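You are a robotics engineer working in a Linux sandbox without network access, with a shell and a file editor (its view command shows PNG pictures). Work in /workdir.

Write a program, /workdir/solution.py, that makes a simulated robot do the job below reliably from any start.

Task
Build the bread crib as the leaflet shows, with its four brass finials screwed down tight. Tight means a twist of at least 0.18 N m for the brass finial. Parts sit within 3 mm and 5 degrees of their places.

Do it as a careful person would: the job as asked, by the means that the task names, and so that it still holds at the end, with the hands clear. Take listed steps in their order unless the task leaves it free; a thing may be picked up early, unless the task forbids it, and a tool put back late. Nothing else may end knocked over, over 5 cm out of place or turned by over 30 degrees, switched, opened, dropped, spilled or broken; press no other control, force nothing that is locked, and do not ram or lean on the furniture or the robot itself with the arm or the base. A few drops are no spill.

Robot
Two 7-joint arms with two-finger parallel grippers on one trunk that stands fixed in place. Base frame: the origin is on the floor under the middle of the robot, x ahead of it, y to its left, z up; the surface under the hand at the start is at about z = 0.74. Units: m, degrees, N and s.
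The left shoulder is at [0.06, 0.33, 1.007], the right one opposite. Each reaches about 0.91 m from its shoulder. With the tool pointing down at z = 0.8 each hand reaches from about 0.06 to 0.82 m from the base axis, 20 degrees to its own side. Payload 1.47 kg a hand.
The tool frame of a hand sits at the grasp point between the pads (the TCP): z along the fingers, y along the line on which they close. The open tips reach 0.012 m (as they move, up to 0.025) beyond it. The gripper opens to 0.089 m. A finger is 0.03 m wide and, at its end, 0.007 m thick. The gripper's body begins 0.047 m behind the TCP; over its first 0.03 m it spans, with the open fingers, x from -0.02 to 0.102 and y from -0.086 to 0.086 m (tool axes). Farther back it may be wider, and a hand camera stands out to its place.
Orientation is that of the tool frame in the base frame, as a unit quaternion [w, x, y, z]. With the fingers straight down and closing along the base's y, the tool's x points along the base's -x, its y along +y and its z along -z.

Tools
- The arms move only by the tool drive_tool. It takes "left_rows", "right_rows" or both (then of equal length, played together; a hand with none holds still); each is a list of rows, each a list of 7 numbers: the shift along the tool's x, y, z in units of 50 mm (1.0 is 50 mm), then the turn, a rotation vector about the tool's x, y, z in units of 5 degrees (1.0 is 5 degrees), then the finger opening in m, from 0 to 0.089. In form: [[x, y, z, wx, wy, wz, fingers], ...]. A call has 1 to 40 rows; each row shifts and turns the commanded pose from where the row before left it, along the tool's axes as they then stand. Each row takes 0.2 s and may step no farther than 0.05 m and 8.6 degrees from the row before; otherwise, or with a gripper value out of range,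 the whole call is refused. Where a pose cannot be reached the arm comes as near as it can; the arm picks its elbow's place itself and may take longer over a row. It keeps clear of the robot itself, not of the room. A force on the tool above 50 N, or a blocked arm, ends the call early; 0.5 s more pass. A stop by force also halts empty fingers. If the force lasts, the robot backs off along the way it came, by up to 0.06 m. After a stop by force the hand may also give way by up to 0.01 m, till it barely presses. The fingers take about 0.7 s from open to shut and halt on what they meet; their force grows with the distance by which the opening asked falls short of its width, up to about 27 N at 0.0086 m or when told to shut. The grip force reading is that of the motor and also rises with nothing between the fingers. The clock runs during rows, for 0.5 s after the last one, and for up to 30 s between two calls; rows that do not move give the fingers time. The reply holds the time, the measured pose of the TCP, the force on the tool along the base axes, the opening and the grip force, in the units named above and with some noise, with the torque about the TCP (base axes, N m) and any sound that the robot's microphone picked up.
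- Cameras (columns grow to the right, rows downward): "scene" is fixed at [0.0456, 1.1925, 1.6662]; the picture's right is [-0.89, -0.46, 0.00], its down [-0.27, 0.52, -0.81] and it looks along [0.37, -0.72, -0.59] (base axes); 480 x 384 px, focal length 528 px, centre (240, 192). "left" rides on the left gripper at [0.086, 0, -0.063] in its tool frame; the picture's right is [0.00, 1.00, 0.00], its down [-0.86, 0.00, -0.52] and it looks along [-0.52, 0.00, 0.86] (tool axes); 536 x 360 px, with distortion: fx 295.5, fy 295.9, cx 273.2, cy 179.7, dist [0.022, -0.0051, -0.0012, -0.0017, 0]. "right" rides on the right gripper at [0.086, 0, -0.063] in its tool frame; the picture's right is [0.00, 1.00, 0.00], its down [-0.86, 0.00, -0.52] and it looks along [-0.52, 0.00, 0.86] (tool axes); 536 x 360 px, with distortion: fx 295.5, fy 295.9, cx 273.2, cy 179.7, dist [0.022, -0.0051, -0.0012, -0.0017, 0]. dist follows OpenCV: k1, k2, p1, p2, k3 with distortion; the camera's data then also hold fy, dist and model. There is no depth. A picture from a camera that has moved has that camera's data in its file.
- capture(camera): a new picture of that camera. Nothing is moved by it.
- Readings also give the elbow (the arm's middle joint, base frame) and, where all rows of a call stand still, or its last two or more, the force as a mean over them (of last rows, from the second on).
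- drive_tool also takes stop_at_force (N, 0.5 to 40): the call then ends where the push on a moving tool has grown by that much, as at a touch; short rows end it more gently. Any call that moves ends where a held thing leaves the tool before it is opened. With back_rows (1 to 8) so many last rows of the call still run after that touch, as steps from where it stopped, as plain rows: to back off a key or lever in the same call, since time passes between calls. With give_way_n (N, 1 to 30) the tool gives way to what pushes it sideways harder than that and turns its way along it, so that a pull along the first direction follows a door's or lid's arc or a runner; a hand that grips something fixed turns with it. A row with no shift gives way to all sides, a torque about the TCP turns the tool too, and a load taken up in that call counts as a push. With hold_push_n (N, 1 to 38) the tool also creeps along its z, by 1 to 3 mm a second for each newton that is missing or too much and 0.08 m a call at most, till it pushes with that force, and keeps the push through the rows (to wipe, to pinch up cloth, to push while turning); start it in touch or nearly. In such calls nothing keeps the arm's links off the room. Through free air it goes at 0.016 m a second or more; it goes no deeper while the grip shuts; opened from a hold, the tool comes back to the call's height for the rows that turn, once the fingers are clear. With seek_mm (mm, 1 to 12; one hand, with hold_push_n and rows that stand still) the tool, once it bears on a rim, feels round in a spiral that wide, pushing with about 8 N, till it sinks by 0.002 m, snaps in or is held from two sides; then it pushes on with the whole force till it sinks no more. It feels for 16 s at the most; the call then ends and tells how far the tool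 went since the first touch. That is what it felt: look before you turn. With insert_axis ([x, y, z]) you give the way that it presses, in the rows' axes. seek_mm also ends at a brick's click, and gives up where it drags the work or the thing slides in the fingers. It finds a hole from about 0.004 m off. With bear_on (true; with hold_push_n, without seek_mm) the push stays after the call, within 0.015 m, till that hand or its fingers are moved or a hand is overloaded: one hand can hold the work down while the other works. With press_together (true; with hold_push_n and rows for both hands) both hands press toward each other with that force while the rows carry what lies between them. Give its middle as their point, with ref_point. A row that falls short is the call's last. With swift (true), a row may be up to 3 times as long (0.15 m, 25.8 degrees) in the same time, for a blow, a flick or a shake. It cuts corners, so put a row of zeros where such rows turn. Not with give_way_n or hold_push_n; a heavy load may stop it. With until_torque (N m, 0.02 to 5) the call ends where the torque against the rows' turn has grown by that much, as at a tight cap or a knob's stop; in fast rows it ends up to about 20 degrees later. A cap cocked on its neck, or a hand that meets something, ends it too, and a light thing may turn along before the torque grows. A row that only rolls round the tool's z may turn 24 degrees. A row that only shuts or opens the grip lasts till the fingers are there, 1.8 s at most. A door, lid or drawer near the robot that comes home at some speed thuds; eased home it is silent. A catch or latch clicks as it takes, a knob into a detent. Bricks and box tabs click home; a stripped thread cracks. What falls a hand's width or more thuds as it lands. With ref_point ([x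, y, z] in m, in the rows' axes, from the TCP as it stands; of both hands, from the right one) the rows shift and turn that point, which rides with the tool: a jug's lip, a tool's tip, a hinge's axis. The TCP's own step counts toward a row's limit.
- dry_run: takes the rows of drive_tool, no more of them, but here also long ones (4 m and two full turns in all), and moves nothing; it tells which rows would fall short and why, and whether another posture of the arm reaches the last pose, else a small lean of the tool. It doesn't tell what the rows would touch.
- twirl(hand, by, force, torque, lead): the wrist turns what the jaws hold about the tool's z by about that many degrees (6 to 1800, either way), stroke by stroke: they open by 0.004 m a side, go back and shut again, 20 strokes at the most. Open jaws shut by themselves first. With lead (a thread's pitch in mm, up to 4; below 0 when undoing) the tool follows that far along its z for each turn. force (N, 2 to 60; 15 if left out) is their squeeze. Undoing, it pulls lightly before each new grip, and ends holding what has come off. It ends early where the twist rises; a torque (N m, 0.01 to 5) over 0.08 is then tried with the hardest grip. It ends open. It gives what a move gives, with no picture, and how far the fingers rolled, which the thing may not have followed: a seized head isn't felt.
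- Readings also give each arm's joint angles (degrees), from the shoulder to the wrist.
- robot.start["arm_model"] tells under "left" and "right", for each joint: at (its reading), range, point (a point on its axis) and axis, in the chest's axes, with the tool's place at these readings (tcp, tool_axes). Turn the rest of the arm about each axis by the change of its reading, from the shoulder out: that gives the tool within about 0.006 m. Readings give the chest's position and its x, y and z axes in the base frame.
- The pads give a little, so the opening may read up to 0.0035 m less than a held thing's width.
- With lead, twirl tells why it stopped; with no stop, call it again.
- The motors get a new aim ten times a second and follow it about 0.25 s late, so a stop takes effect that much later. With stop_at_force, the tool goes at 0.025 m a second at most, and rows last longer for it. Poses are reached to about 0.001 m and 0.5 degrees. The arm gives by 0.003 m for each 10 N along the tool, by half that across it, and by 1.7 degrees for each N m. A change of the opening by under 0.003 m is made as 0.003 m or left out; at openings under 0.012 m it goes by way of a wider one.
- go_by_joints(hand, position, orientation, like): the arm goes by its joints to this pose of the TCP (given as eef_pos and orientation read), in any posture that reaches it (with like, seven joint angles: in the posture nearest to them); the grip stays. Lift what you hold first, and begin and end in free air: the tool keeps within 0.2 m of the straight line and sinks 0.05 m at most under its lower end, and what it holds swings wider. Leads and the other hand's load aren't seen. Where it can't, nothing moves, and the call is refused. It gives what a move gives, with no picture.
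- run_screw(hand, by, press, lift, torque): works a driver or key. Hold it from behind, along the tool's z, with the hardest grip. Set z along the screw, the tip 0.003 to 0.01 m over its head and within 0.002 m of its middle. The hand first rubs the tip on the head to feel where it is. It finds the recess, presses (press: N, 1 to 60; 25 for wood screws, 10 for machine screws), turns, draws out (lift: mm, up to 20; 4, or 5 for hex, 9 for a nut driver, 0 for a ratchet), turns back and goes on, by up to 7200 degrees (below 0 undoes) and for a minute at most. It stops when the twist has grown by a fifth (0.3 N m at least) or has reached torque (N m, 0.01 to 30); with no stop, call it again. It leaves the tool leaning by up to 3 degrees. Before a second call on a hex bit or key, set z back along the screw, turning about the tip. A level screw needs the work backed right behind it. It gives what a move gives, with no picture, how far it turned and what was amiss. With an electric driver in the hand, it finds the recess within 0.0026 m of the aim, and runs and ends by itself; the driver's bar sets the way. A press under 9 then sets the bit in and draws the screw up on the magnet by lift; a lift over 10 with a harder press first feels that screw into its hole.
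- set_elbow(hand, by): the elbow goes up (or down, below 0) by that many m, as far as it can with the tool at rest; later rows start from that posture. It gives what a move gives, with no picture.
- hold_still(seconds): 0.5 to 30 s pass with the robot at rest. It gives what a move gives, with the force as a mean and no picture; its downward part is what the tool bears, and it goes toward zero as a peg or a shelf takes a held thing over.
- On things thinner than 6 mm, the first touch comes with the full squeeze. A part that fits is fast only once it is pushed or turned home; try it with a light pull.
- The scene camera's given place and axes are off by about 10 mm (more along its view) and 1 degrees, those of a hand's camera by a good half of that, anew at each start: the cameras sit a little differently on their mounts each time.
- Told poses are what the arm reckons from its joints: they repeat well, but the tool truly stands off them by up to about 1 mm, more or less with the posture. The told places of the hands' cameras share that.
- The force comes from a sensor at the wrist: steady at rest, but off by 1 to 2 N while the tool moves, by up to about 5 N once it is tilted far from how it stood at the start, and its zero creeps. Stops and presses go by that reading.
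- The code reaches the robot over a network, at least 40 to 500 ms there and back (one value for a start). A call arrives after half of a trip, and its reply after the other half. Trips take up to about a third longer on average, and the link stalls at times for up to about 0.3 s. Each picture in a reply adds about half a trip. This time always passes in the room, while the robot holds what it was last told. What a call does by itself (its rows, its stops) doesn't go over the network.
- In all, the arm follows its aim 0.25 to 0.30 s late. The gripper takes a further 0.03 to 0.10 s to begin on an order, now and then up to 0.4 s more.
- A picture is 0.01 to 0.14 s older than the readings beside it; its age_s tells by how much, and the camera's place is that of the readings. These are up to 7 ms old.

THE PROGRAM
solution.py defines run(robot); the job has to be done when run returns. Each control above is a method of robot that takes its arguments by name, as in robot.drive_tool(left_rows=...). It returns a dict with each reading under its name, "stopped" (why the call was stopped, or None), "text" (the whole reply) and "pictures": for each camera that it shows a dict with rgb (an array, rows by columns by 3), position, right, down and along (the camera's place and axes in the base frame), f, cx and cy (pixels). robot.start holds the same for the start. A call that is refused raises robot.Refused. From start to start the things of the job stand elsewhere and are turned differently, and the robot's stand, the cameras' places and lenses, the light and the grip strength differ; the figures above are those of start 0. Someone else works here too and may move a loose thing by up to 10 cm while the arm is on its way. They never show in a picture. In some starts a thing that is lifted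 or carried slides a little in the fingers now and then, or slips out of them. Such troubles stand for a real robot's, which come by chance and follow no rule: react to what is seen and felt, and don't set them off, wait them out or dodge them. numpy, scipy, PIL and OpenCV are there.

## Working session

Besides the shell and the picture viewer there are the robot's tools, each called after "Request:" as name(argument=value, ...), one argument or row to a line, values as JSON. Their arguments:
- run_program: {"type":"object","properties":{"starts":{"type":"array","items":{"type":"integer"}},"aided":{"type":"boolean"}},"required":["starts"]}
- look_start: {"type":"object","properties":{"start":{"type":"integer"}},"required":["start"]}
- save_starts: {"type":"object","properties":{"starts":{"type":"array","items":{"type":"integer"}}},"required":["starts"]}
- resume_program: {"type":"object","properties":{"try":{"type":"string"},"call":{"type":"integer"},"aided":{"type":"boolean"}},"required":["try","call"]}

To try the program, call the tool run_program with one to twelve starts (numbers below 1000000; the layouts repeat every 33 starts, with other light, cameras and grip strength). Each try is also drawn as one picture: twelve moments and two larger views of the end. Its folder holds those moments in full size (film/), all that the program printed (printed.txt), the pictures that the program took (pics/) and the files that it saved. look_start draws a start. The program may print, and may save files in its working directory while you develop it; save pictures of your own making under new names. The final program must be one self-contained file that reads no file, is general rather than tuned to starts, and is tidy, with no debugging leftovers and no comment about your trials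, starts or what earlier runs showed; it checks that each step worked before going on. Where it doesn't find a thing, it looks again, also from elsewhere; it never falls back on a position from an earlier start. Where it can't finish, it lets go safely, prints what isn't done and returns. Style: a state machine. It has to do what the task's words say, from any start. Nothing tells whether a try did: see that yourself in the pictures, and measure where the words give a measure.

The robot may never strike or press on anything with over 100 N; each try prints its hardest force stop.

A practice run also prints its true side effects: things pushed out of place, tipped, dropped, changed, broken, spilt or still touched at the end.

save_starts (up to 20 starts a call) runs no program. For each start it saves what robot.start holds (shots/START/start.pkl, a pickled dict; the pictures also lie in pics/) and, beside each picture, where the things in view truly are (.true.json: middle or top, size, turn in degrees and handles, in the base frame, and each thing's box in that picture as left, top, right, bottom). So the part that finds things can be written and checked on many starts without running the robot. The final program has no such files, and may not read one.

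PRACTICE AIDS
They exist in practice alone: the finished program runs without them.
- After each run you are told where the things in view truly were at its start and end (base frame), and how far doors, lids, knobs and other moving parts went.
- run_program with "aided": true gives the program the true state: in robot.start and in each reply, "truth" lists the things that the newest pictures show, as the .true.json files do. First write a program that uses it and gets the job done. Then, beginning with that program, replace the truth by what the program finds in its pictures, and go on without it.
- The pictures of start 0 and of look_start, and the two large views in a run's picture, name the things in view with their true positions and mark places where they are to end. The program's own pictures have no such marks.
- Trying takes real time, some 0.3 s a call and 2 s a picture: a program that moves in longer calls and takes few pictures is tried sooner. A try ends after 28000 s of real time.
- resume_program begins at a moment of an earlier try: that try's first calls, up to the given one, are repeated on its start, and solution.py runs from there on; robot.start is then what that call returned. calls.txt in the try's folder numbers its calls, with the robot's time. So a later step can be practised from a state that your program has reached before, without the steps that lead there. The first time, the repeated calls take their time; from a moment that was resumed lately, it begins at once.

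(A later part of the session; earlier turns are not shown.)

```bash
cd /workdir; grep -n -E "stroke|twirl|!!|tighten|regrip|screw |identify|lower True.*J \[.*1[0-9][0-9]\]" runs/021_start16/log.txt | awk -F: '$1>150' | cut -d: -f2- | cut -c1-170 | head -75
```

```text
[206 496] !! carry Setback('stopped in row 4 (right hand): the held thing left the tool; the commanded pose is now the measured one')
[245 570]     identify post 1.04 [ 704. -327.  749.] -> [ 702.8 -327.3  753.3] lean 90 yaw -150
[251 587] !! carry Setback('stopped in row 8 (right hand): the held thing left the tool; the commanded pose is now the measured one')
[290 661]     identify post 1.02 [ 545. -477.  752.] -> [ 541.6 -476.6  753.3] lean 90 yaw 179
[301 700]     lower True h 2.1 e [-0.7  1.1  0. ] [-0.1 -0.2 -0.2] F [-0.2, 0.3, 1.4] J [-23, 120]
[314 742]     lower True h 1.3 e [-0.8  0.   0. ] [-0.1 -0.   0.1] F [-0.3, 0.7, 0.8] J [-19, 124]
[436 1076]     lower True h 7.0 e [-0.2 -0.4  0. ] [-0.2  0.2 -0.1] F [-0.2, -0.2, 0.7] J [-11, 132]
[436 1076] screw left w 0.0256
[437 1086]     stroke 36 [-0.5, 2.7, -1.9] [0.02, 0.02, 0.04] 0.8996 
[442 1103]     stroke 36 [2.2, 1.1, 0.2] [0.11, 0.0, 0.04] 0.899 
[447 1117]     stroke 36 [1.4, 2.4, 0.3] [-0.01, 0.01, 0.02] 0.8976 
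[452 1134]     stroke 36 [1.8, 2.3, 0.1] [-0.02, 0.03, 0.03] 0.8969 
[457 1151]     stroke 36 [0.6, 3.1, 0.3] [-0.01, -0.01, 0.02] 0.8964 
[462 1168]     stroke 36 [2.2, 1.5, 0.0] [0.01, 0.04, 0.03] 0.8956 
[467 1183]     stroke 36 [0.9, 3.3, 0.0] [-0.02, 0.06, 0.02] 0.8951 
[472 1196]     stroke 36 [0.1, -0.2, 0.6] [-0.02, 0.12, -0.05] 0.8942 stopped in row 20 
[475 1200] tighten left w 0.0336
[478 1215]     twirl the twist at the wrist rose to the torque asked for [] {'fingers rolled': 1.0, 'strokes': 2}
[489 1249]     lower True h 11.0 e [0.2 0.1 0. ] [ 0.   0.2 -0.2] F [0.1, 0.7, 0.4] J [24, -139]
[491 1256]     lower True h 7.2 e [-0.1 -0.   0. ] [-0.3  0.2 -0.2] F [-0.2, 0.6, 1.4] J [24, -138]
[491 1256] screw right w 0.0256
[492 1266]     stroke 36 [-0.2, 0.8, -2.3] [-0.09, 0.02, 0.01] 0.8993 
[497 1283]     stroke 36 [0.8, 1.3, -1.4] [-0.09, -0.04, -0.04] 0.8984 
[502 1299]     stroke 36 [1.0, 1.0, -1.5] [-0.1, 0.0, 0.02] 0.8974 
[507 1315]     stroke 36 [0.1, 0.6, 0.8] [-0.12, 0.04, 0.02] 0.8966 
[512 1332]     stroke 36 [0.9, 1.3, -1.1] [-0.11, -0.01, -0.03] 0.896 
[517 1349]     stroke 36 [1.1, 1.4, -1.2] [-0.11, 0.06, -0.03] 0.895 
[522 1366]     stroke 36 [1.2, 0.9, -1.4] [-0.05, 0.05, -0.02] 0.8944 
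[527 1378]     stroke 36 [0.2, 0.7, 1.0] [-0.08, 0.04, -0.09] 0.8944 stopped in row 20 
[530 1382] tighten right w 0.0340
[533 1398]     twirl the twist at the wrist rose to the torque asked for [] {'fingers rolled': 1.0, 'strokes': 2}
[558 1478]     lower True h 6.6 e [ 0.1 -0.6  0. ] [-0.1 -0.1 -0.1] F [0.9, -0.6, 0.9] J [-20, 134]
[558 1478] screw left w 0.0256
[559 1488]     stroke 36 [2.8, 1.4, -2.5] [0.04, 0.0, 0.03] 0.8994 
[564 1506]     stroke 36 [2.2, 1.5, 0.6] [0.06, 0.0, 0.04] 0.898 
[569 1520]     stroke 36 [2.5, 2.5, 0.4] [0.02, 0.03, 0.03] 0.8972 
[574 1534]     stroke 36 [2.1, 2.1, 0.1] [0.0, -0.01, 0.03] 0.8962 
[579 1548]     stroke 36 [2.3, 2.1, 0.5] [0.03, -0.08, 0.03] 0.8957 
[584 1563]     stroke 36 [3.1, 1.9, 0.5] [0.04, 0.02, 0.02] 0.8949 
[589 1578]     stroke 36 [3.1, 2.4, 0.2] [0.09, -0.09, 0.03] 0.8941 
[594 1586]     stroke 12 [1.8, 0.3, 0.1] [-0.04, 0.0, -0.13] 0.8937 stopped in row 8 (
[597 1590] tighten left w 0.0336
[600 1605]     twirl the twist at the wrist rose to the torque asked for [] {'fingers rolled': 1.0, 'strokes': 2}
[624 1675]     lower True h 5.7 e [ 1.2 -0.3  0. ] [ 0.1 -0.1  0.2] F [0.6, 0.3, 1.6] J [29, -128]
[624 1675] screw right w 0.0256
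[625 1686]     stroke 36 [1.9, 3.4, -2.4] [-0.04, 0.08, 0.03] 0.8993 
[630 1705]     stroke 36 [0.6, 0.9, -1.3] [-0.09, 0.0, -0.02] 0.8983 
[635 1723]     stroke 36 [0.7, 0.6, -0.9] [-0.07, 0.0, 0.0] 0.8976 
[640 1743]     stroke 36 [0.5, 0.0, 0.9] [-0.07, 0.07, 0.01] 0.8974 
[645 1760]     stroke 36 [0.9, 0.5, -1.2] [-0.06, 0.04, -0.03] 0.896 
[650 1777]     stroke 36 [1.3, 0.3, -1.2] [-0.11, 0.03, -0.02] 0.8954 
[655 1795]     stroke 36 [0.7, 1.2, -1.3] [-0.09, 0.0, -0.02] 0.8948 
[660 1808]     stroke 36 [0.2, 1.0, 0.8] [-0.26, -0.01, -0.08] 0.8941 stopped in row 20 
[663 1812] tighten right w 0.0340
[666 1832]     twirl None [] {'fingers rolled': 120.0, 'strokes': 3}
[666 1832] !! tighten Setback('the finial does not take the twist')
[693 1879] regrip left w 0.0388
[697 1897] screw right w 0.0360
[699 1899]     stroke 36 [1.4, 0.7, 0.6] [-0.06, -0.01, -0.15] 0.8968 stopped in row 2 (
[702 1902] tighten right w 0.0340
[705 1913]     twirl None [] {'fingers rolled': 120.0, 'strokes': 2}
[705 1913] !! tighten Setback('the finial does not take the twist')
[733 1961] regrip left w 0.0388
[737 1979] screw right w 0.0360
[739 1980]     stroke 36 [0.1, 0.5, 0.7] [-0.13, -0.01, -0.12] 0.8961 stopped in row 2 (
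[742 1984] tighten right w 0.0340
[745 2001]     twirl the twist at the wrist rose to the torque asked for [] {'fingers rolled': 1.0, 'strokes': 2}
```

```bash
cd /workdir; ls; wc -l src/*.py; cat build.py; cat ed.py; cat src/p1_geo.py src/p2_arm.py
```

```text
a.txt
an1.py
an2.py
b.txt
ba.py
bak
build.py
cal.pkl
dv.py
e.py
ed.py
hack1.py
he_left.npy
lay.py
lg.py
mont.py
pics
rec.py
runs
sh.py
shots
solution.py
src
start0
t.py
t1.py
t10.py
t11.py
t12.py
t2.py
t3.py
t4.py
t5.py
t6.py
t7.py
t8.py
t9.py
tr.py
view
vis0.py
worlds.pkl
xlib.py
   77 src/dev.py
   81 src/p1_geo.py
  196 src/p2_arm.py
  209 src/p3_shapes.py
  291 src/p4_view.py
  182 src/p5_plan.py
  511 src/p6_job.py
 1547 total
import sys,re
parts=[open(f'/workdir/src/{n}').read().strip('\n') for n in ('p1_geo.py','p2_arm.py','p3_shapes.py','p4_view.py','p5_plan.py','p6_job.py')]
s='\n\n\n'.join(parts)+'\n'
if 'final' not in sys.argv:
    job=parts[-1]
    states=sorted(set(re.findall(r'(?:return|state =|else) \(?self\.(\w+)\b(?![\.\(\[])',job))&set(re.findall(r'def (\w+)\(self\):',job)))
    s+=f'\n\n_STATES={states}\n_NOSCREW={"noscrew" in sys.argv}\n'+open('/workdir/src/dev.py').read()
    for a in sys.argv[1:]:
        if a.endswith('.py'): s+='\n'+open(a).read()
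    print(states)
open('/workdir/solution.py','w').write(s);compile(s,'s','exec')
def sub(path, old, new):
    path='/workdir/src/'+path
    s=open(path).read(); assert s.count(old)==1,(path,old[:70],s.count(old)); open(path,'w').write(s.replace(old,new))
def between(path, a, b, new):
    path='/workdir/src/'+path
    s=open(path).read(); assert s.count(a)==1,(a,s.count(a)); i=s.index(a); j=s.index(b,i+1) if b else len(s); open(path,'w').write(s[:i]+new+s[j:])
"""Builds the bread crib: spindles, posts, long rails, short rails, finials.

Lengths are in metres and angles in degrees. A pose is a 4 x 4 matrix in the base frame.
"""
import itertools
from dataclasses import dataclass, field
from functools import cached_property

import cv2
import numpy as np
from scipy.ndimage import gaussian_filter, map_coordinates
from scipy.spatial import ConvexHull, KDTree
from scipy.spatial.transform import Rotation

TABLE_Z = 0.74
UP = np.array([0.0, 0.0, 1.0])


# ---------------------------------------------------------------- poses

def shift(x=0.0, y=0.0, z=0.0):
    pose = np.eye(4)
    pose[:3, 3] = x, y, z
    return pose


def turn(x=0.0, y=0.0, z=0.0):
    """The pose that turns by this rotation vector."""
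    pose = np.eye(4)
    pose[:3, :3] = cv2.Rodrigues(np.radians([x, y, z]))[0]
    return pose


def nudge(change):
    """The pose of six small changes: three shifts and three turns."""
    return shift(*change[:3]) @ turn(*change[3:])


def invert(pose):
    inverse = np.eye(4)
    inverse[:3, :3] = pose[:3, :3].T
    inverse[:3, 3] = -pose[:3, 3] @ pose[:3, :3]
    return inverse


def apply(pose, points):
    return np.asarray(points) @ pose[:3, :3].T + pose[:3, 3]


def rotation_of(pose):
    return Rotation.from_matrix(pose[:3, :3]).as_rotvec(degrees=True)


def heading(vector):
    return float(np.degrees(np.arctan2(vector[1], vector[0])))


def wrap(angle, period=360.0):
    return (angle + period / 2) % period - period / 2


def norm(vectors):
    return np.linalg.norm(vectors, axis=-1)


def lean_of(pose):
    """The angle between a part's own z and the vertical."""
    return float(np.degrees(np.arccos(np.clip(pose[2, 2], -1, 1))))


def angle_between(one, two):
    """The angle of the turn from one pose to the other."""
    return float(np.degrees(np.arccos(np.clip((np.sum(one[:3, :3] * two[:3, :3]) - 1) / 2, -1, 1))))


def pointing(axis):
    """The turn that lays x along this axis and keeps y level."""
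    return turn(z=heading(axis)) @ turn(y=-np.degrees(np.arctan2(axis[2], norm(axis[:2]))))


FINGERS_DOWN = turn(x=180)


# ---------------------------------------------------------------- arms

OPEN = 0.089
TOUCH = 6.0                 # the force that ends a careful move
TRAVEL_Z = 0.91             # on the way, nothing that an arm carries hangs lower
SWING_RADIUS = 0.66         # an arm swings no farther out, which keeps it off the leaflet
MAX_TWIST = 152.0
MAX_SWIVEL = 30.0           # of the upper arm; beyond it the elbow is put up again
WRIST_BEHIND, WRIST_ASIDE, WRIST_RANGE = 0.247, 0.076, 0.642
UPPER_ARM, FOREARM, FOREARM_KINK = 0.298, 0.351, 12.7
CAMERA_PLACE, CAMERA_RAY = (0.086, 0, -0.063), (-0.4, 0, 0.916)     # the ray passes above the fingers
HAND_CORNERS = np.array([(x, side * y, z) for side in (-1, 1) for x, y, z in [
    (-0.013, 0.025, 0.025), (0.013, 0.025, 0.025), (0.118, 0.024, -0.05), (-0.06, 0.064, -0.078)]])


class Setback(Exception):
    """A step has not worked out."""


def rows_for(step):
    """Equal rows of drive_tool, without the opening, that make up this step."""
    way, spin = step[:3, 3], rotation_of(step)
    only_rolls = norm(way) < 1e-7 and norm(spin[:2]) < 1e-5
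    count = int(np.ceil(max(norm(way) / 0.045, norm(spin) / (23.9 if only_rolls else 8.4), 1e-3)))
    way = np.linalg.solve(sum(turn(*spin * k / count)[:3, :3] for k in range(count)), way)
    return count * [np.r_[way / 0.05, spin / count / 5].round(5).tolist()]


def steps_between(start, end):
    """Polar coordinates from the start, which is left out, to the end, about a row apart."""
    change = end - start
    way = norm([change[0], np.radians(change[1]) * max(start[0], end[0]), change[2]])
    angle = abs(change[1] + change[3]) + norm(change[4:]) + 0.3 * abs(change[1])
    return np.linspace(start, end, int(max(way / 0.035, angle / 7.5) + 1.95))[1:]


class Arm:
    """One arm. It keeps track of the commanded pose, to which all rows refer."""

    def __init__(self, robot, side):
        self.robot, self.side, self.reply = robot, side, robot.start
        model = robot.start["arm_model"][side]
        self.shoulder = np.add(robot.start["chest position"], model["point"][0])
        self.outward = np.sign(self.shoulder[1])
        self.roll_sign = np.sign(model["axis"][6][2])
        self.aim = self.pose
        self.opening = OPEN
        self.part = None            # what the fingers hold, with its pose in the tool's frame
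        self.failures = []          # poses at which something went wrong
        self.camera_error = np.zeros(6)
        self.table_colour = None

    def reading(self, name):
        return self.reply[f"{self.side}_{name}"]

    @property
    def pose(self):
        w, x, y, z = self.reading("orientation")
        pose = shift(*self.reading("eef_pos"))
        pose[:3, :3] = Rotation.from_quat([x, y, z, w]).as_matrix()
        return pose

    @property
    def width(self):
        return self.reading("grip_width")

    def polar(self, pose):
        """Radius, azimuth, height, twist and lean (sideways, outward) of a tool pose, seen from the shoulder."""
        offset = pose[:3, 3] - self.shoulder
        azimuth = heading(offset)
        local = turn(z=-azimuth) @ pose
        along = local[:3, 2]
        tilt = np.degrees(np.arctan2(norm(along[:2]), -along[2]))
        outward, sideways = tilt * along[:2] / max(norm(along[:2]), 1e-9)
        twist = heading((turn(-sideways, outward) @ local)[:3, 0])
        return np.array([norm(offset[:2]), azimuth, pose[2, 3], twist, sideways, outward])

    def at(self, radius, azimuth, height, twist=0.0, sideways=0.0, outward=0.0):
        """The tool pose with these polar coordinates. With no twist the camera is on the far side."""
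        return (shift(*self.shoulder[:2], height) @ turn(z=azimuth) @ shift(radius)
                @ turn(sideways, -outward) @ turn(z=twist) @ FINGERS_DOWN)

    def slack(self, pose):
        """How much farther the arm could stretch at this pose."""
        offset = pose[:3, 3] - WRIST_BEHIND * pose[:3, 2] - self.shoulder
        along = offset @ pose[:3, 2]
        return WRIST_RANGE - np.hypot(along, norm(offset - along * pose[:3, 2]) - WRIST_ASIDE)

    def wrist_roll(self, pose):
        """About the angle of the last joint at this pose, with the elbow up."""
        offset = pose[:3, 3] - WRIST_BEHIND * pose[:3, 2] - self.shoulder
        wrist = norm(offset[:2]) - WRIST_ASIDE, offset[2]
        cosine = (FOREARM ** 2 + norm(wrist) ** 2 - UPPER_ARM ** 2) / (2 * FOREARM * norm(wrist))
        droop = np.degrees(np.arccos(min(cosine, 1))) + FOREARM_KINK - heading(wrist)
        return heading((turn(z=heading(offset)) @ turn(y=droop))[:3, 0] @ pose[:3, :3])

    def reaches(self, pose):
        if self.slack(pose) < 0:
            return False
        (radius, _, _, twist), roll = self.polar(pose)[:4], self.wrist_roll(pose)
        return radius > 0.25 and max(abs(twist), abs(roll)) < MAX_TWIST and abs(roll - twist) < 70

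    def drawn_in(self, polar):
        """The pose of these polar coordinates, brought as far toward the shoulder as the reach demands."""
        polar = np.array(polar)
        while (slack := self.slack(self.at(*polar))) < -1e-4 and polar[0] > 0.3:
            polar[0] += slack
        return self.at(*polar)

    def raised(self, polar):
        """These polar coordinates, so high that the hand and its part clear all that stands on the table."""
        corners = np.vstack([HAND_CORNERS, *([self.part.corners()] if self.part else [])])
        lack = TRAVEL_Z - apply(self.at(*polar), corners)[:, 2].min()
        return polar + max(lack, 0) * np.eye(6)[2]

    def drive(self, poses, **options):
        """Goes through the poses, with one row each where that is enough. Returns whether a touch ended it."""
        rows = [[*row, float(self.opening)] for start, end in zip([self.aim, *poses], poses)
                for row in rows_for(invert(start) @ end)]
        for first in range(0, len(rows), 40):
            self.reply = self.robot.drive_tool(**{f"{self.side}_rows": rows[first:first + 40]}, **options)
            if stopped := self.reply["stopped"]:
                self.aim = self.pose
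                if "asked" not in stopped:
                    raise Setback(stopped)
                return True
        self.aim = poses[-1]
        return False

    def travel(self, target, exact=True):
        """Rises, goes over everything on arcs about the shoulder, and comes to rest at or above the target."""
        here = self.polar(self.aim)
        here[3] += 360 * round((self.roll_sign * self.reading("joint angles")[6] - here[3]) / 360)
        start, end = self.raised(here), self.raised(self.polar(target))
        corners = [start, end]
        if abs(end[1] - start[1]) > 4 or abs(end[3] - start[3]) > 15:
            corners[1:1] = [np.r_[min(corner[0], SWING_RADIUS), corner[1:]] for corner in corners]
        path = [*steps_between(here, start), start]
        for one, two in zip(corners, corners[1:]):
            path += map(self.raised, steps_between(one, two))
        self.drive([self.drawn_in(polar) for polar in path + [end, end]])
        if abs(self.reading("joint angles")[2]) > MAX_SWIVEL:
            self.reply = self.robot.set_elbow(hand=self.side, by=0.3)
        error = invert(self.aim) @ self.pose
        share = 1.0 if norm(error[:3, 3]) > 0.0015 or norm(rotation_of(error)) > 0.8 else 0.25
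        self.aim = self.aim @ nudge(share * np.r_[error[:3, 3], rotation_of(error)])
        if exact and (norm(error[:3, 3]) > 0.01 or norm(rotation_of(error)) > 5):
            raise Setback(f"the {self.side} arm fell short of a pose")

    def height_over(self, target):
        return self.pose[2, 3] - target[2, 3]

    def lower(self, target, *stages, force=TOUCH):
        """Comes down on the target in stages of (height over it, step). Returns whether a touch ended it."""
        def above(height):
            return self.drawn_in(self.polar(shift(z=height) @ target))

        heights = [self.aim[2, 3] - target[2, 3]]
        for height, step in stages:
            heights += [*np.linspace(heights[-1], height, int(np.ceil(abs(heights[-1] - height) / step)) + 1)[1:]]
        touched = self.drive([above(height) for height in heights + heights[-1:]], stop_at_force=force)
        if touched:
            self.aim = above(self.height_over(target))
        return touched

    def seek(self):
        """Feels round for the hole that the part bears beside, and pushes it in."""
        self.reply = self.robot.drive_tool(**{f"{self.side}_rows": 3 * [7 * [0]]}, hold_push_n=8, seek_mm=3,
                                           insert_axis=(-self.aim[2, :3]).tolist())
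        self.aim = self.pose

    def set_fingers(self, opening):
        self.opening = opening
        self.drive([self.aim])

    def holds(self, width):
        return abs(self.width - width) < 0.0035

    def twirl(self, **options):
        """Lets the wrist turn what the fingers hold. Returns why it stopped."""
        self.reply = self.robot.twirl(hand=self.side, force=60, **options)
        self.aim, self.opening = self.pose, self.width
        return self.reply["stopped"] or ""

    def look(self):
        return View(self, self.robot.capture(camera=self.side)["pictures"][self.side])

    def look_at(self, point, twist, outward):
        """Takes a picture of a point from above, with this twist and lean of the hand."""
        tool = self.at(*self.polar(shift(*point))[:2], max(0.98, point[2] + 0.17), twist, outward=outward)
        eye, ray = apply(tool, CAMERA_PLACE), tool[:3, :3] @ CAMERA_RAY
        polar = self.polar(shift(*point - eye - ray * (point[2] - eye[2]) / ray[2]) @ tool)
        self.travel(self.at(np.clip(polar[0], 0.3, 0.72), *polar[1:]), exact=False)
        return self.look()
```

```bash
cd /workdir; sed -n 1,420p src/p6_job.py
```

```text
# ---------------------------------------------------------------- the job

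STATIONS = [(0.42, 20), (0.66, 14), (0.72, -8), (0.74, -30), (0.52, -38), (0.42, -10)]   # radius, azimuth outward
ROUND_VIEWS = [(-140, 0), (-70, 12), (0, 35), (70, 12), (140, 0)]                        # twist, lean outward
GRIPPED = (0.003, 0.0005, 0.0002, 0.3, 1.0, 0.3)    # how far a part may sit off in the fingers: as it is taken,
CARRIED = (0.0003, 0.0005, 0.004, 0.3, 1.0, 0.3)    # after it may have slid down,
BLOCKED = (0.003, 0.0007, 0.003, 0.5, 3.0, 0.4)     # and after it has missed its seat
CRIB_PLAY = (0.004, 0.004, 0.0001, 0.02, 0.02, 2.0)
SEEN = 0.4                  # the share of its outline that a thing shows where it is
HOVER = 0.010               # how far over its entry a part is held for a last look
ENTERED = {SPINDLE: 0.008, POST: 0.008, LONG_RAIL: 0.012, SHORT_RAIL: 0.012, FINIAL: 0.010}    # height over the seat
PRESS = 14.0                # N on a rail
TWIST = 0.21                # N m that a finial must take
MAX_SETBACKS = 16
MAX_PICKS = 90


class Job:
    """The state machine. Each state is a method that returns the next state, or raises a Setback."""

    def __init__(self, robot):
        self.robot = robot
        self.arms = [Arm(robot, side) for side in ("left", "right")]
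        self.arm = self.arms[1]                 # the arm at work; the other one is parked
        self.table = Thing(None, np.eye(4))
        self.seats = crib_seats()
        self.crib = None
        self.fixtures = {}                      # the leaflet and the rack, by kind
        self.loose = []
        self.part = self.move = self.seat = None
        self.goals = []                         # the (host, seat) that the part at work may go to
        self.surveyed = False                   # whether things are known to be where they were seen
        self.setbacks = self.picks = self.misses = 0

    def run(self):
        state = self.choose
        while state:
            try:
                state = state()
            except (Setback, self.robot.Refused, ValueError) as setback:
                print(f"{state.__name__}: {setback}")
                self.setbacks += 1
                state = self.recover if self.setbacks <= MAX_SETBACKS + 3 else None
        self.report()

    # ------------------------------------------------------------ helpers

    def things(self, but=None):
        return [thing for thing in [self.crib, *self.fixtures.values(), *self.loose] if thing is not but]

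    def open_seats(self, kind):
        return [(self.crib, seat) for seat in self.seats if seat.kind is kind and not seat.filled]

    def rack_seats(self):
        """The seats of the rack over which there is nothing."""
        if not (rack := self.fixtures.get(RACK)):
            return []
        taken = KDTree(skin_of(self.things(but=rack))[:, :2])
        return [(rack, seat) for seat in rack_seats() if taken.query((rack.pose @ seat.pose)[:2, 3])[0] > 0.012]

    def spare_seats(self, kind, rest):
        """Places to put a part by. A spindle stands safer in the rack than on the table."""
        stands = kind is SPINDLE and lean_of(rest) < 1
        spare = [(self.table, Seat(kind, pose, cost=3.0 * stands)) for pose in free_places(kind, rest, self.things())]
        return spare + self.rack_seats() * stands

    def seat_of(self, part):
        """The open seat of the crib that a part is in, if any."""
        for _, seat in self.open_seats(part.kind):
            error = invert(self.crib.pose @ seat.pose) @ part.pose
            lean = min(lean_of(error), 180 - lean_of(error)) if part.kind.two_ended else lean_of(error)
            if norm(error[:2, 3]) < 0.003 and abs(error[2, 3]) < ENTERED[part.kind] and lean < 5:
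                return seat
        return None

    def in_crib(self, part):
        return np.all(np.abs(apply(invert(self.crib.pose), part.skin())[:, :2]) < BASE.size[:2] / 2, axis=1).any()

    def park(self):
        self.arm.travel(self.arm.at(0.36, 50 * self.arm.outward, 1.08), exact=False)

    def take_turn(self, arm):
        if arm is not self.arm:
            self.park()
            self.arm = arm
        return arm

    def look_round(self, point, arm=None):
        """Five close views of a point, by the arm on its side unless one is named."""
        arm = self.take_turn(arm or min(self.arms, key=lambda arm: norm(arm.shoulder - point)))
        return [arm.look_at(point, *way) for way in ROUND_VIEWS]

    def refit(self, thing, views, least=SEEN):
        """Corrects the pose of a thing from fresh views, and makes sure that it is still there."""
        play = CRIB_PLAY if thing is self.crib else ON_TABLE
        if fit(thing, views, self.things(but=thing), play, unseen=1.0) < least:
            raise Setback(f"the {thing.kind.name} is not where it was")

    def measure_hold(self, view, play):
        """Finds how the part sits in the fingers."""
        arm, part = self.arm, view.held[0]
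        if not arm.holds(arm.part.width):
            raise Setback(f"the {part.kind.name} is not in the fingers")
        frame = shift(*apply(view.tool, PAD * UP)) @ turn(z=heading(view.tool[:3, 1]) - 90)
        fit(part, [view], self.things(), play, frame=frame, reaches=(16, 8, 4, 3))
        arm.part.pose = invert(view.tool) @ part.pose

    # ------------------------------------------------------------ finding things

    def survey(self):
        """Looks over the whole table with both hands, after each setback from other places."""
        aside = (0, 6, -6)[self.setbacks % 3]
        views = []
        for arm in sorted(self.arms, key=lambda arm: arm is not self.arm):
            for radius, azimuth in STATIONS:
                self.take_turn(arm).travel(arm.at(radius, azimuth * arm.outward + aside, 1.1, 2 * aside, outward=31),
                                           exact=False)
                views.append(arm.look())
            if not self.crib:
                arm.table_colour = table_colour(views[-len(STATIONS):])
        self.find_crib(views)
        self.find_the_rest(views)
        for kind in (LONG_RAIL, SHORT_RAIL, POST, FINIAL, SPINDLE):
            while self.missing(kind) > 0 and self.search(kind, views):
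                pass
        self.surveyed = True
        return self.choose

    def missing(self, kind):
        return len(self.open_seats(kind)) - sum(part.kind is kind for part in self.loose)

    def find_crib(self, views):
        if self.crib and fit(self.crib, views, [], CRIB_PLAY) > 0.6:
            return
        poses = guesses(BASE, 1, views, [])
        if not poses:
            raise Setback("the base is not in sight")
        crib = Thing(BASE, poses[0], self.seats)
        if self.crib and crib.pose[:2, 0] @ self.crib.pose[:2, 0] < 0:
            crib.pose = crib.pose @ turn(z=180)
        for arm in sorted(self.arms, key=lambda arm: arm is not self.arm):
            views = views + self.look_round(apply(crib.pose, 0.04 * UP), arm)
        if fit(crib, views, [], (0.01, 0.01, 0.0002, 0.5, 0.5, 3), reaches=(24, 24, 16, 16, 10, 10, 6, 6, 3, 3, 3),
               camera_play=(0.005, 0.005, 0.01, 0.7, 0.7, 0.7)) < 0.6:
            raise Setback("the base does not fit its pictures")
        self.crib = crib

    def find_the_rest(self, views):
        """Finds the leaflet and the rack, and the parts that are where they were seen before or laid out."""
        expected, self.loose = self.loose, []
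        for kind in (LEAFLET, RACK):
            for thing in find(kind, 1, views, self.things(but=self.fixtures.get(kind)), least=0.2):
                self.fixtures[kind] = thing
        self.confirm(expected, views)
        if self.missing(SPINDLE) > 0:
            self.confirm([Thing(SPINDLE, rack.pose @ seat.pose) for rack, seat in self.rack_seats()], views)
        if not self.picks:
            for kind in (LONG_RAIL, SHORT_RAIL, POST, FINIAL):
                self.loose += find(kind, self.missing(kind), views, self.things())

    def confirm(self, parts, views):
        """Adds those of these parts to the loose ones that the views bear out."""
        self.loose += [part for part in parts if fit(part, views, self.things() + parts, ON_TABLE, reaches=(4, 3)) > 0.5]

    def search(self, kind, views):
        """Looks closely at what may be a missing part, and then at the crib. Returns whether it has found one."""
        points = [middle for middle, _ in itertools.islice(sightings(kind, views, self.things()), 3)]
        for point in points + [apply(self.crib.pose, 0.03 * UP)]:
            close = self.look_round(point)
            for middle, axis in itertools.islice(sightings(kind, close, self.things()), 2):
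                part, share = identify(kind, middle, axis, close, self.things())
                if share > SEEN and not any(part.overlaps(other) for other in self.loose if other.kind is kind):
                    if seat := self.seat_of(part):
                        seat.filled = True
                    else:
                        self.loose.append(part)
                    return True
        return False

    # ------------------------------------------------------------ choosing

    def choose(self):
        """Settles on the next step, in the leaflet's order. What has fallen into the crib comes out first."""
        self.part = self.move = None
        if self.setbacks > MAX_SETBACKS or self.picks > MAX_PICKS:
            return self.finish
        if not self.surveyed:
            return self.survey
        self.seat = max((seat for seat in self.seats if not seat.done), key=lambda seat: seat.filled, default=None)
        if not self.seat:
            return self.inspect
        strays = [part for part in self.loose if self.in_crib(part)]
        if not strays and self.seat.filled:
            return self.regrip if self.seat.kind is FINIAL else self.press
        if not strays and self.rod_out_of_reach():
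            return self.pull
        parts = strays[-1:] or [part for part in self.loose if part.kind is self.seat.kind]
        if not parts:
            self.setbacks += 3
            raise Setback(f"no {self.seat.kind.name} is in sight")
        self.plan_for(parts, direct=parts[0].kind is self.seat.kind and len(strays) < 2)
        if self.move:
            return self.approach
        if strays and (seat := self.blocker(strays[-1])):
            seat.filled = seat.fast = False
            self.loose.append(Thing(seat.kind, self.crib.pose @ seat.pose))
            return self.choose
        self.part = parts[0]
        self.setbacks += 1
        raise Setback(f"there is no way to bring a {self.part.kind.name} to its place")

    def plan_for(self, parts, direct):
        """Plans the next move of one of these parts: to the crib, or to where it is handed over or turned further."""
        kind, things = parts[0].kind, self.things(but=parts[0] if len(parts) == 1 else None)
        onward = self.open_seats(kind)
        self.goals = onward * direct
        cost, self.part, self.move = plan(self.arms, parts, self.goals, things)
        if not self.move and not any(picks(self.arms, part, skin_of(self.things())) for part in parts):
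            return
        for number, rest in enumerate(kind.rests):
            if cost < (np.inf if number else 5.5):
                return
            spare = self.spare_seats(kind, rest)
            for host, seat in spare:
                seat.cost += 1.5 + plan(self.arms, [Thing(kind, host.pose @ seat.pose)], onward, things)[0]
            spare = [(host, seat) for host, seat in spare if seat.cost < np.inf]
            onward, self.goals = onward + spare, self.goals + spare
            cost, self.part, self.move = plan(self.arms, parts, self.goals, things)

    def blocker(self, stray):
        """The seat whose part has to come out again before the hand can get at a part that lies in the crib."""
        filled = [seat for seat in self.seats if seat.filled]
        moves = picks(self.arms, stray, skin_of([Thing(BASE, self.crib.pose), *self.things(but=self.crib)]))
        if not moves or picks(self.arms, stray, skin_of(self.things())):
            return None
        if filled[-1].kind not in (SPINDLE, POST):
            return filled[-1]
        skins = {seat: Thing(seat.kind, self.crib.pose @ seat.pose).skin() for seat in filled}
        ways = {move: [seat for seat in filled if clearance(move.tool, move.opening, skins[seat]) < 0.003]
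                for move in moves}
        seats = ways[min(moves, key=lambda move: move.cost + 3 * len(ways[move]))]
        return (seats or filled)[-1]

    def screwing_pose(self, arm, seat):
        """The pose of the hand on a finial in this seat, at the beginning of a stroke."""
        tool = self.crib.pose @ seat.pose @ shift(z=FINIAL.grip + PAD) @ FINGERS_DOWN
        return tool @ turn(z=arm.polar(tool)[3] - STROKE_START)

    def screwing_arm(self, seat):
        return max(self.arms, key=lambda arm: arm.slack(self.screwing_pose(arm, seat)))

    def lack_of_reach(self, seat):
        arm = self.screwing_arm(seat)
        return 0.003 - arm.slack(shift(z=0.03) @ self.screwing_pose(arm, seat))

    def rod_out_of_reach(self):
        """The finial's seat on the bare rod that lies farthest beyond the reach of an upright hand, if any."""
        seat = max((seat for seat in self.seats if seat.kind is FINIAL), key=self.lack_of_reach)
        return seat if self.lack_of_reach(seat) > 0 and len(self.open_seats(POST)) == len(ROD_SPOTS) else None

    def pull(self):
        """Draws the base nearer by a rod, so that its finial can be screwed on."""
        seat = self.rod_out_of_reach()
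        arm, rod = self.screwing_arm(seat), Thing(ROD, self.crib.pose @ seat.pose @ shift(z=-0.058))
        self.move = next(iter(picks([arm], rod, skin_of(self.things()))), None)
        if not self.move:
            raise Setback("the base is out of reach")
        grip = invert(self.crib.pose) @ self.move.tool
        self.take_turn(arm).opening = self.move.opening
        arm.travel(self.move.tool)
        self.refit(self.crib, [arm.look()])
        if arm.lower(self.crib.pose @ grip, (0, 0.005)):
            raise Setback("something is in the way at the rod")
        arm.set_fingers(0)
        way = (arm.shoulder - rod.pose[:3, 3]) * (1, 1, 0)
        way *= min(self.lack_of_reach(seat) + 0.004, 0.015) / norm(way)
        arm.drive([shift(*way * share) @ arm.aim for share in np.linspace(0.1, 1, 10)], stop_at_force=20)
        arm.set_fingers(self.move.opening)
        self.picks += 1
        self.crib.pose = shift(*way / 2) @ self.crib.pose
        views = [arm.look_at(apply(self.crib.pose, 0.04 * UP), twist, 20) for twist in (-30, 30)]
        if fit(self.crib, views, self.things(but=self.crib), (0.01, 0.01, 0.0002, 0.3, 0.3, 6),
               reaches=(24, 16, 10, 6, 3, 3)) < SEEN:
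            raise Setback("the base is not where it was drawn")
        return self.choose

    # ------------------------------------------------------------ bringing a part

    def approach(self):
        """Goes over the part, makes sure of its place, and comes down round it."""
        arm, part, move = self.take_turn(self.move.arm), self.part, self.move
        self.picks += 1
        grip = invert(part.pose) @ move.tool
        arm.opening = move.opening
        arm.travel(move.tool)
        self.refit(part, [arm.look()], least=0.15)
        if arm.lower(part.pose @ grip, (0.008, 0.005), (0, 0.002)) and arm.height_over(part.pose @ grip) > 0.003:
            raise Setback(f"something is in the way at the {part.kind.name}")
        return self.grasp

    def grasp(self):
        """Shuts the fingers, and checks by their width and by a look that they have the part."""
        arm, part = self.arm, self.part
        arm.set_fingers(0)
        held, found = Thing(part.kind, self.move.hold.copy()), invert(arm.pose) @ part.pose
        if not arm.holds(held.width):
            raise Setback(f"the fingers did not close on the {part.kind.name}")
        held.pose[[0, 2], 3] = found[[0, 2], 3]
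        self.loose.remove(part)
        arm.part, self.misses = held, 0
        swung = not part.kind.round and angle_between(found, held.pose) > 3
        self.measure_hold(arm.look(), CARRIED if swung else GRIPPED)
        return self.unscrew if part.kind is FINIAL and self.seat_of(part) else self.carry

    def carry(self):
        """Takes the part over the seat that suits the way it is held."""
        arm = self.arm
        self.move = put(arm, arm.part.pose, self.goals, skin_of(self.things()))
        if not self.move:
            raise Setback(f"there is no place for the {arm.part.kind.name} as it is held")
        arm.travel(self.move.tool)
        return self.align if self.surveyed else self.insert

    def align(self):
        """Measures the part and its host, first from high up, then just over the seat."""
        arm, (host, seat) = self.arm, self.move.goal
        place = invert(host.pose) @ self.move.tool @ self.move.hold
        views = []
        for last in (False, True):
            views.append(arm.look())
            self.measure_hold(views[-1], BLOCKED if self.misses else CARRIED)
            if host is not self.table:
                self.refit(host, views)
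            self.move.hold = arm.part.pose
            self.move.tool = host.pose @ place @ invert(self.move.hold)
            if not last and arm.lower(self.move.tool, (seat.entry + HOVER, 0.005)) and host is not self.table:
                raise Setback(f"something is in the way of the {seat.kind.name}")
        return self.insert

    def insert(self):
        """Lowers the part till it bears, and checks that this is in its seat."""
        arm, tool, (host, seat) = self.arm, self.move.tool, self.move.goal
        stages = [(seat.entry - 0.006, 0.0015), (0.008, 0.005)] if seat.entry > 0.03 else []
        arm.lower(tool, (seat.entry + HOVER, 0.005), *stages, (-0.006, 0.0015))
        if host is self.table:
            return self.release
        if arm.height_over(tool) > ENTERED[seat.kind]:
            arm.seek()
            aside = shift(*(arm.aim - tool)[:2, 3])
            host.pose, tool = aside @ host.pose, aside @ tool
            self.move.tool = tool
            arm.lower(tool, (-0.006, 0.0015))
        height = arm.height_over(tool)
        if height > ENTERED[seat.kind]:
            arm.drive(2 * [shift(z=seat.entry + HOVER - height) @ arm.aim])
            self.misses += 1
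            if self.misses > 2:
                raise Setback(f"the {seat.kind.name} does not go in")
            return self.align
        self.seat = seat
        return self.screw if seat.kind is FINIAL else self.release

    def release(self):
        """Lets go, rises, and checks that the part has stayed."""
        arm, (host, seat) = self.arm, self.move.goal
        arm.part = None
        arm.set_fingers(self.move.opening)
        arm.travel(arm.aim)
        if not self.surveyed:
            return self.choose
        view = arm.look()
        self.part = Thing(seat.kind, host.pose @ seat.pose)
        self.loose.append(self.part)
        if host is self.crib:
            self.refit(host, [view])
            self.part.pose = host.pose @ seat.pose
        if seat.kind not in RAILS or host is not self.crib:
            self.refit(self.part, [view], least=0.2)
        if host is self.crib:
            self.loose.remove(self.part)
            seat.filled = True
        return self.choose

    def press(self):
        """Presses a rail home with shut fingers, and checks how high it then lies."""
        seat = self.seat
        place, (length, _, height) = self.crib.pose @ seat.pose, seat.kind.size
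        arm = self.take_turn(max(self.arms, key=lambda arm: arm.slack(place @ FINGERS_DOWN) + 0.03 * (arm is self.arm)))
        arm.set_fingers(0)
        for offset in (0, 0.2, -0.2, 0):
            tool = self.pressing_pose(arm, apply(place, (offset * length, 0, height / 2)))
            arm.travel(tool)
            arm.lower(tool, (0.014, 0.005), (-0.008, 0.002), force=PRESS)
            if arm.height_over(tool) < -0.003:
                break
            if not offset and arm.height_over(tool) < 0.002:
                seat.fast = True
                return self.choose
        seat.filled = False
        raise Setback(f"the {seat.kind.name} does not lie in its seat")

    @staticmethod
    def pressing_pose(arm, point):
        """The most upright pose in which the shut fingertips touch this point."""
        for outward in range(0, 45, 5):
            tool = arm.at(*arm.polar(shift(*point))[:3], outward=outward) @ shift(z=-tip_reach(0))
            tool = shift(*tool[:2, 0] * 0.013 * np.sign(outward), point[2] - lowest(tool, 0)[0]) @ tool
            if arm.reaches(shift(z=0.03) @ tool):
                break
        return tool

    # ------------------------------------------------------------ screwing

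    def regrip(self):
        """Comes down again on a finial that is on its rod but not yet tight."""
        arm = self.take_turn(self.screwing_arm(self.seat))
        arm.opening = FINIAL.width + 0.012
        arm.travel(self.screwing_pose(arm, self.seat))
        self.refit(self.crib, [arm.look()])
        if arm.lower(self.screwing_pose(arm, self.seat), (0.002, 0.003)):
```

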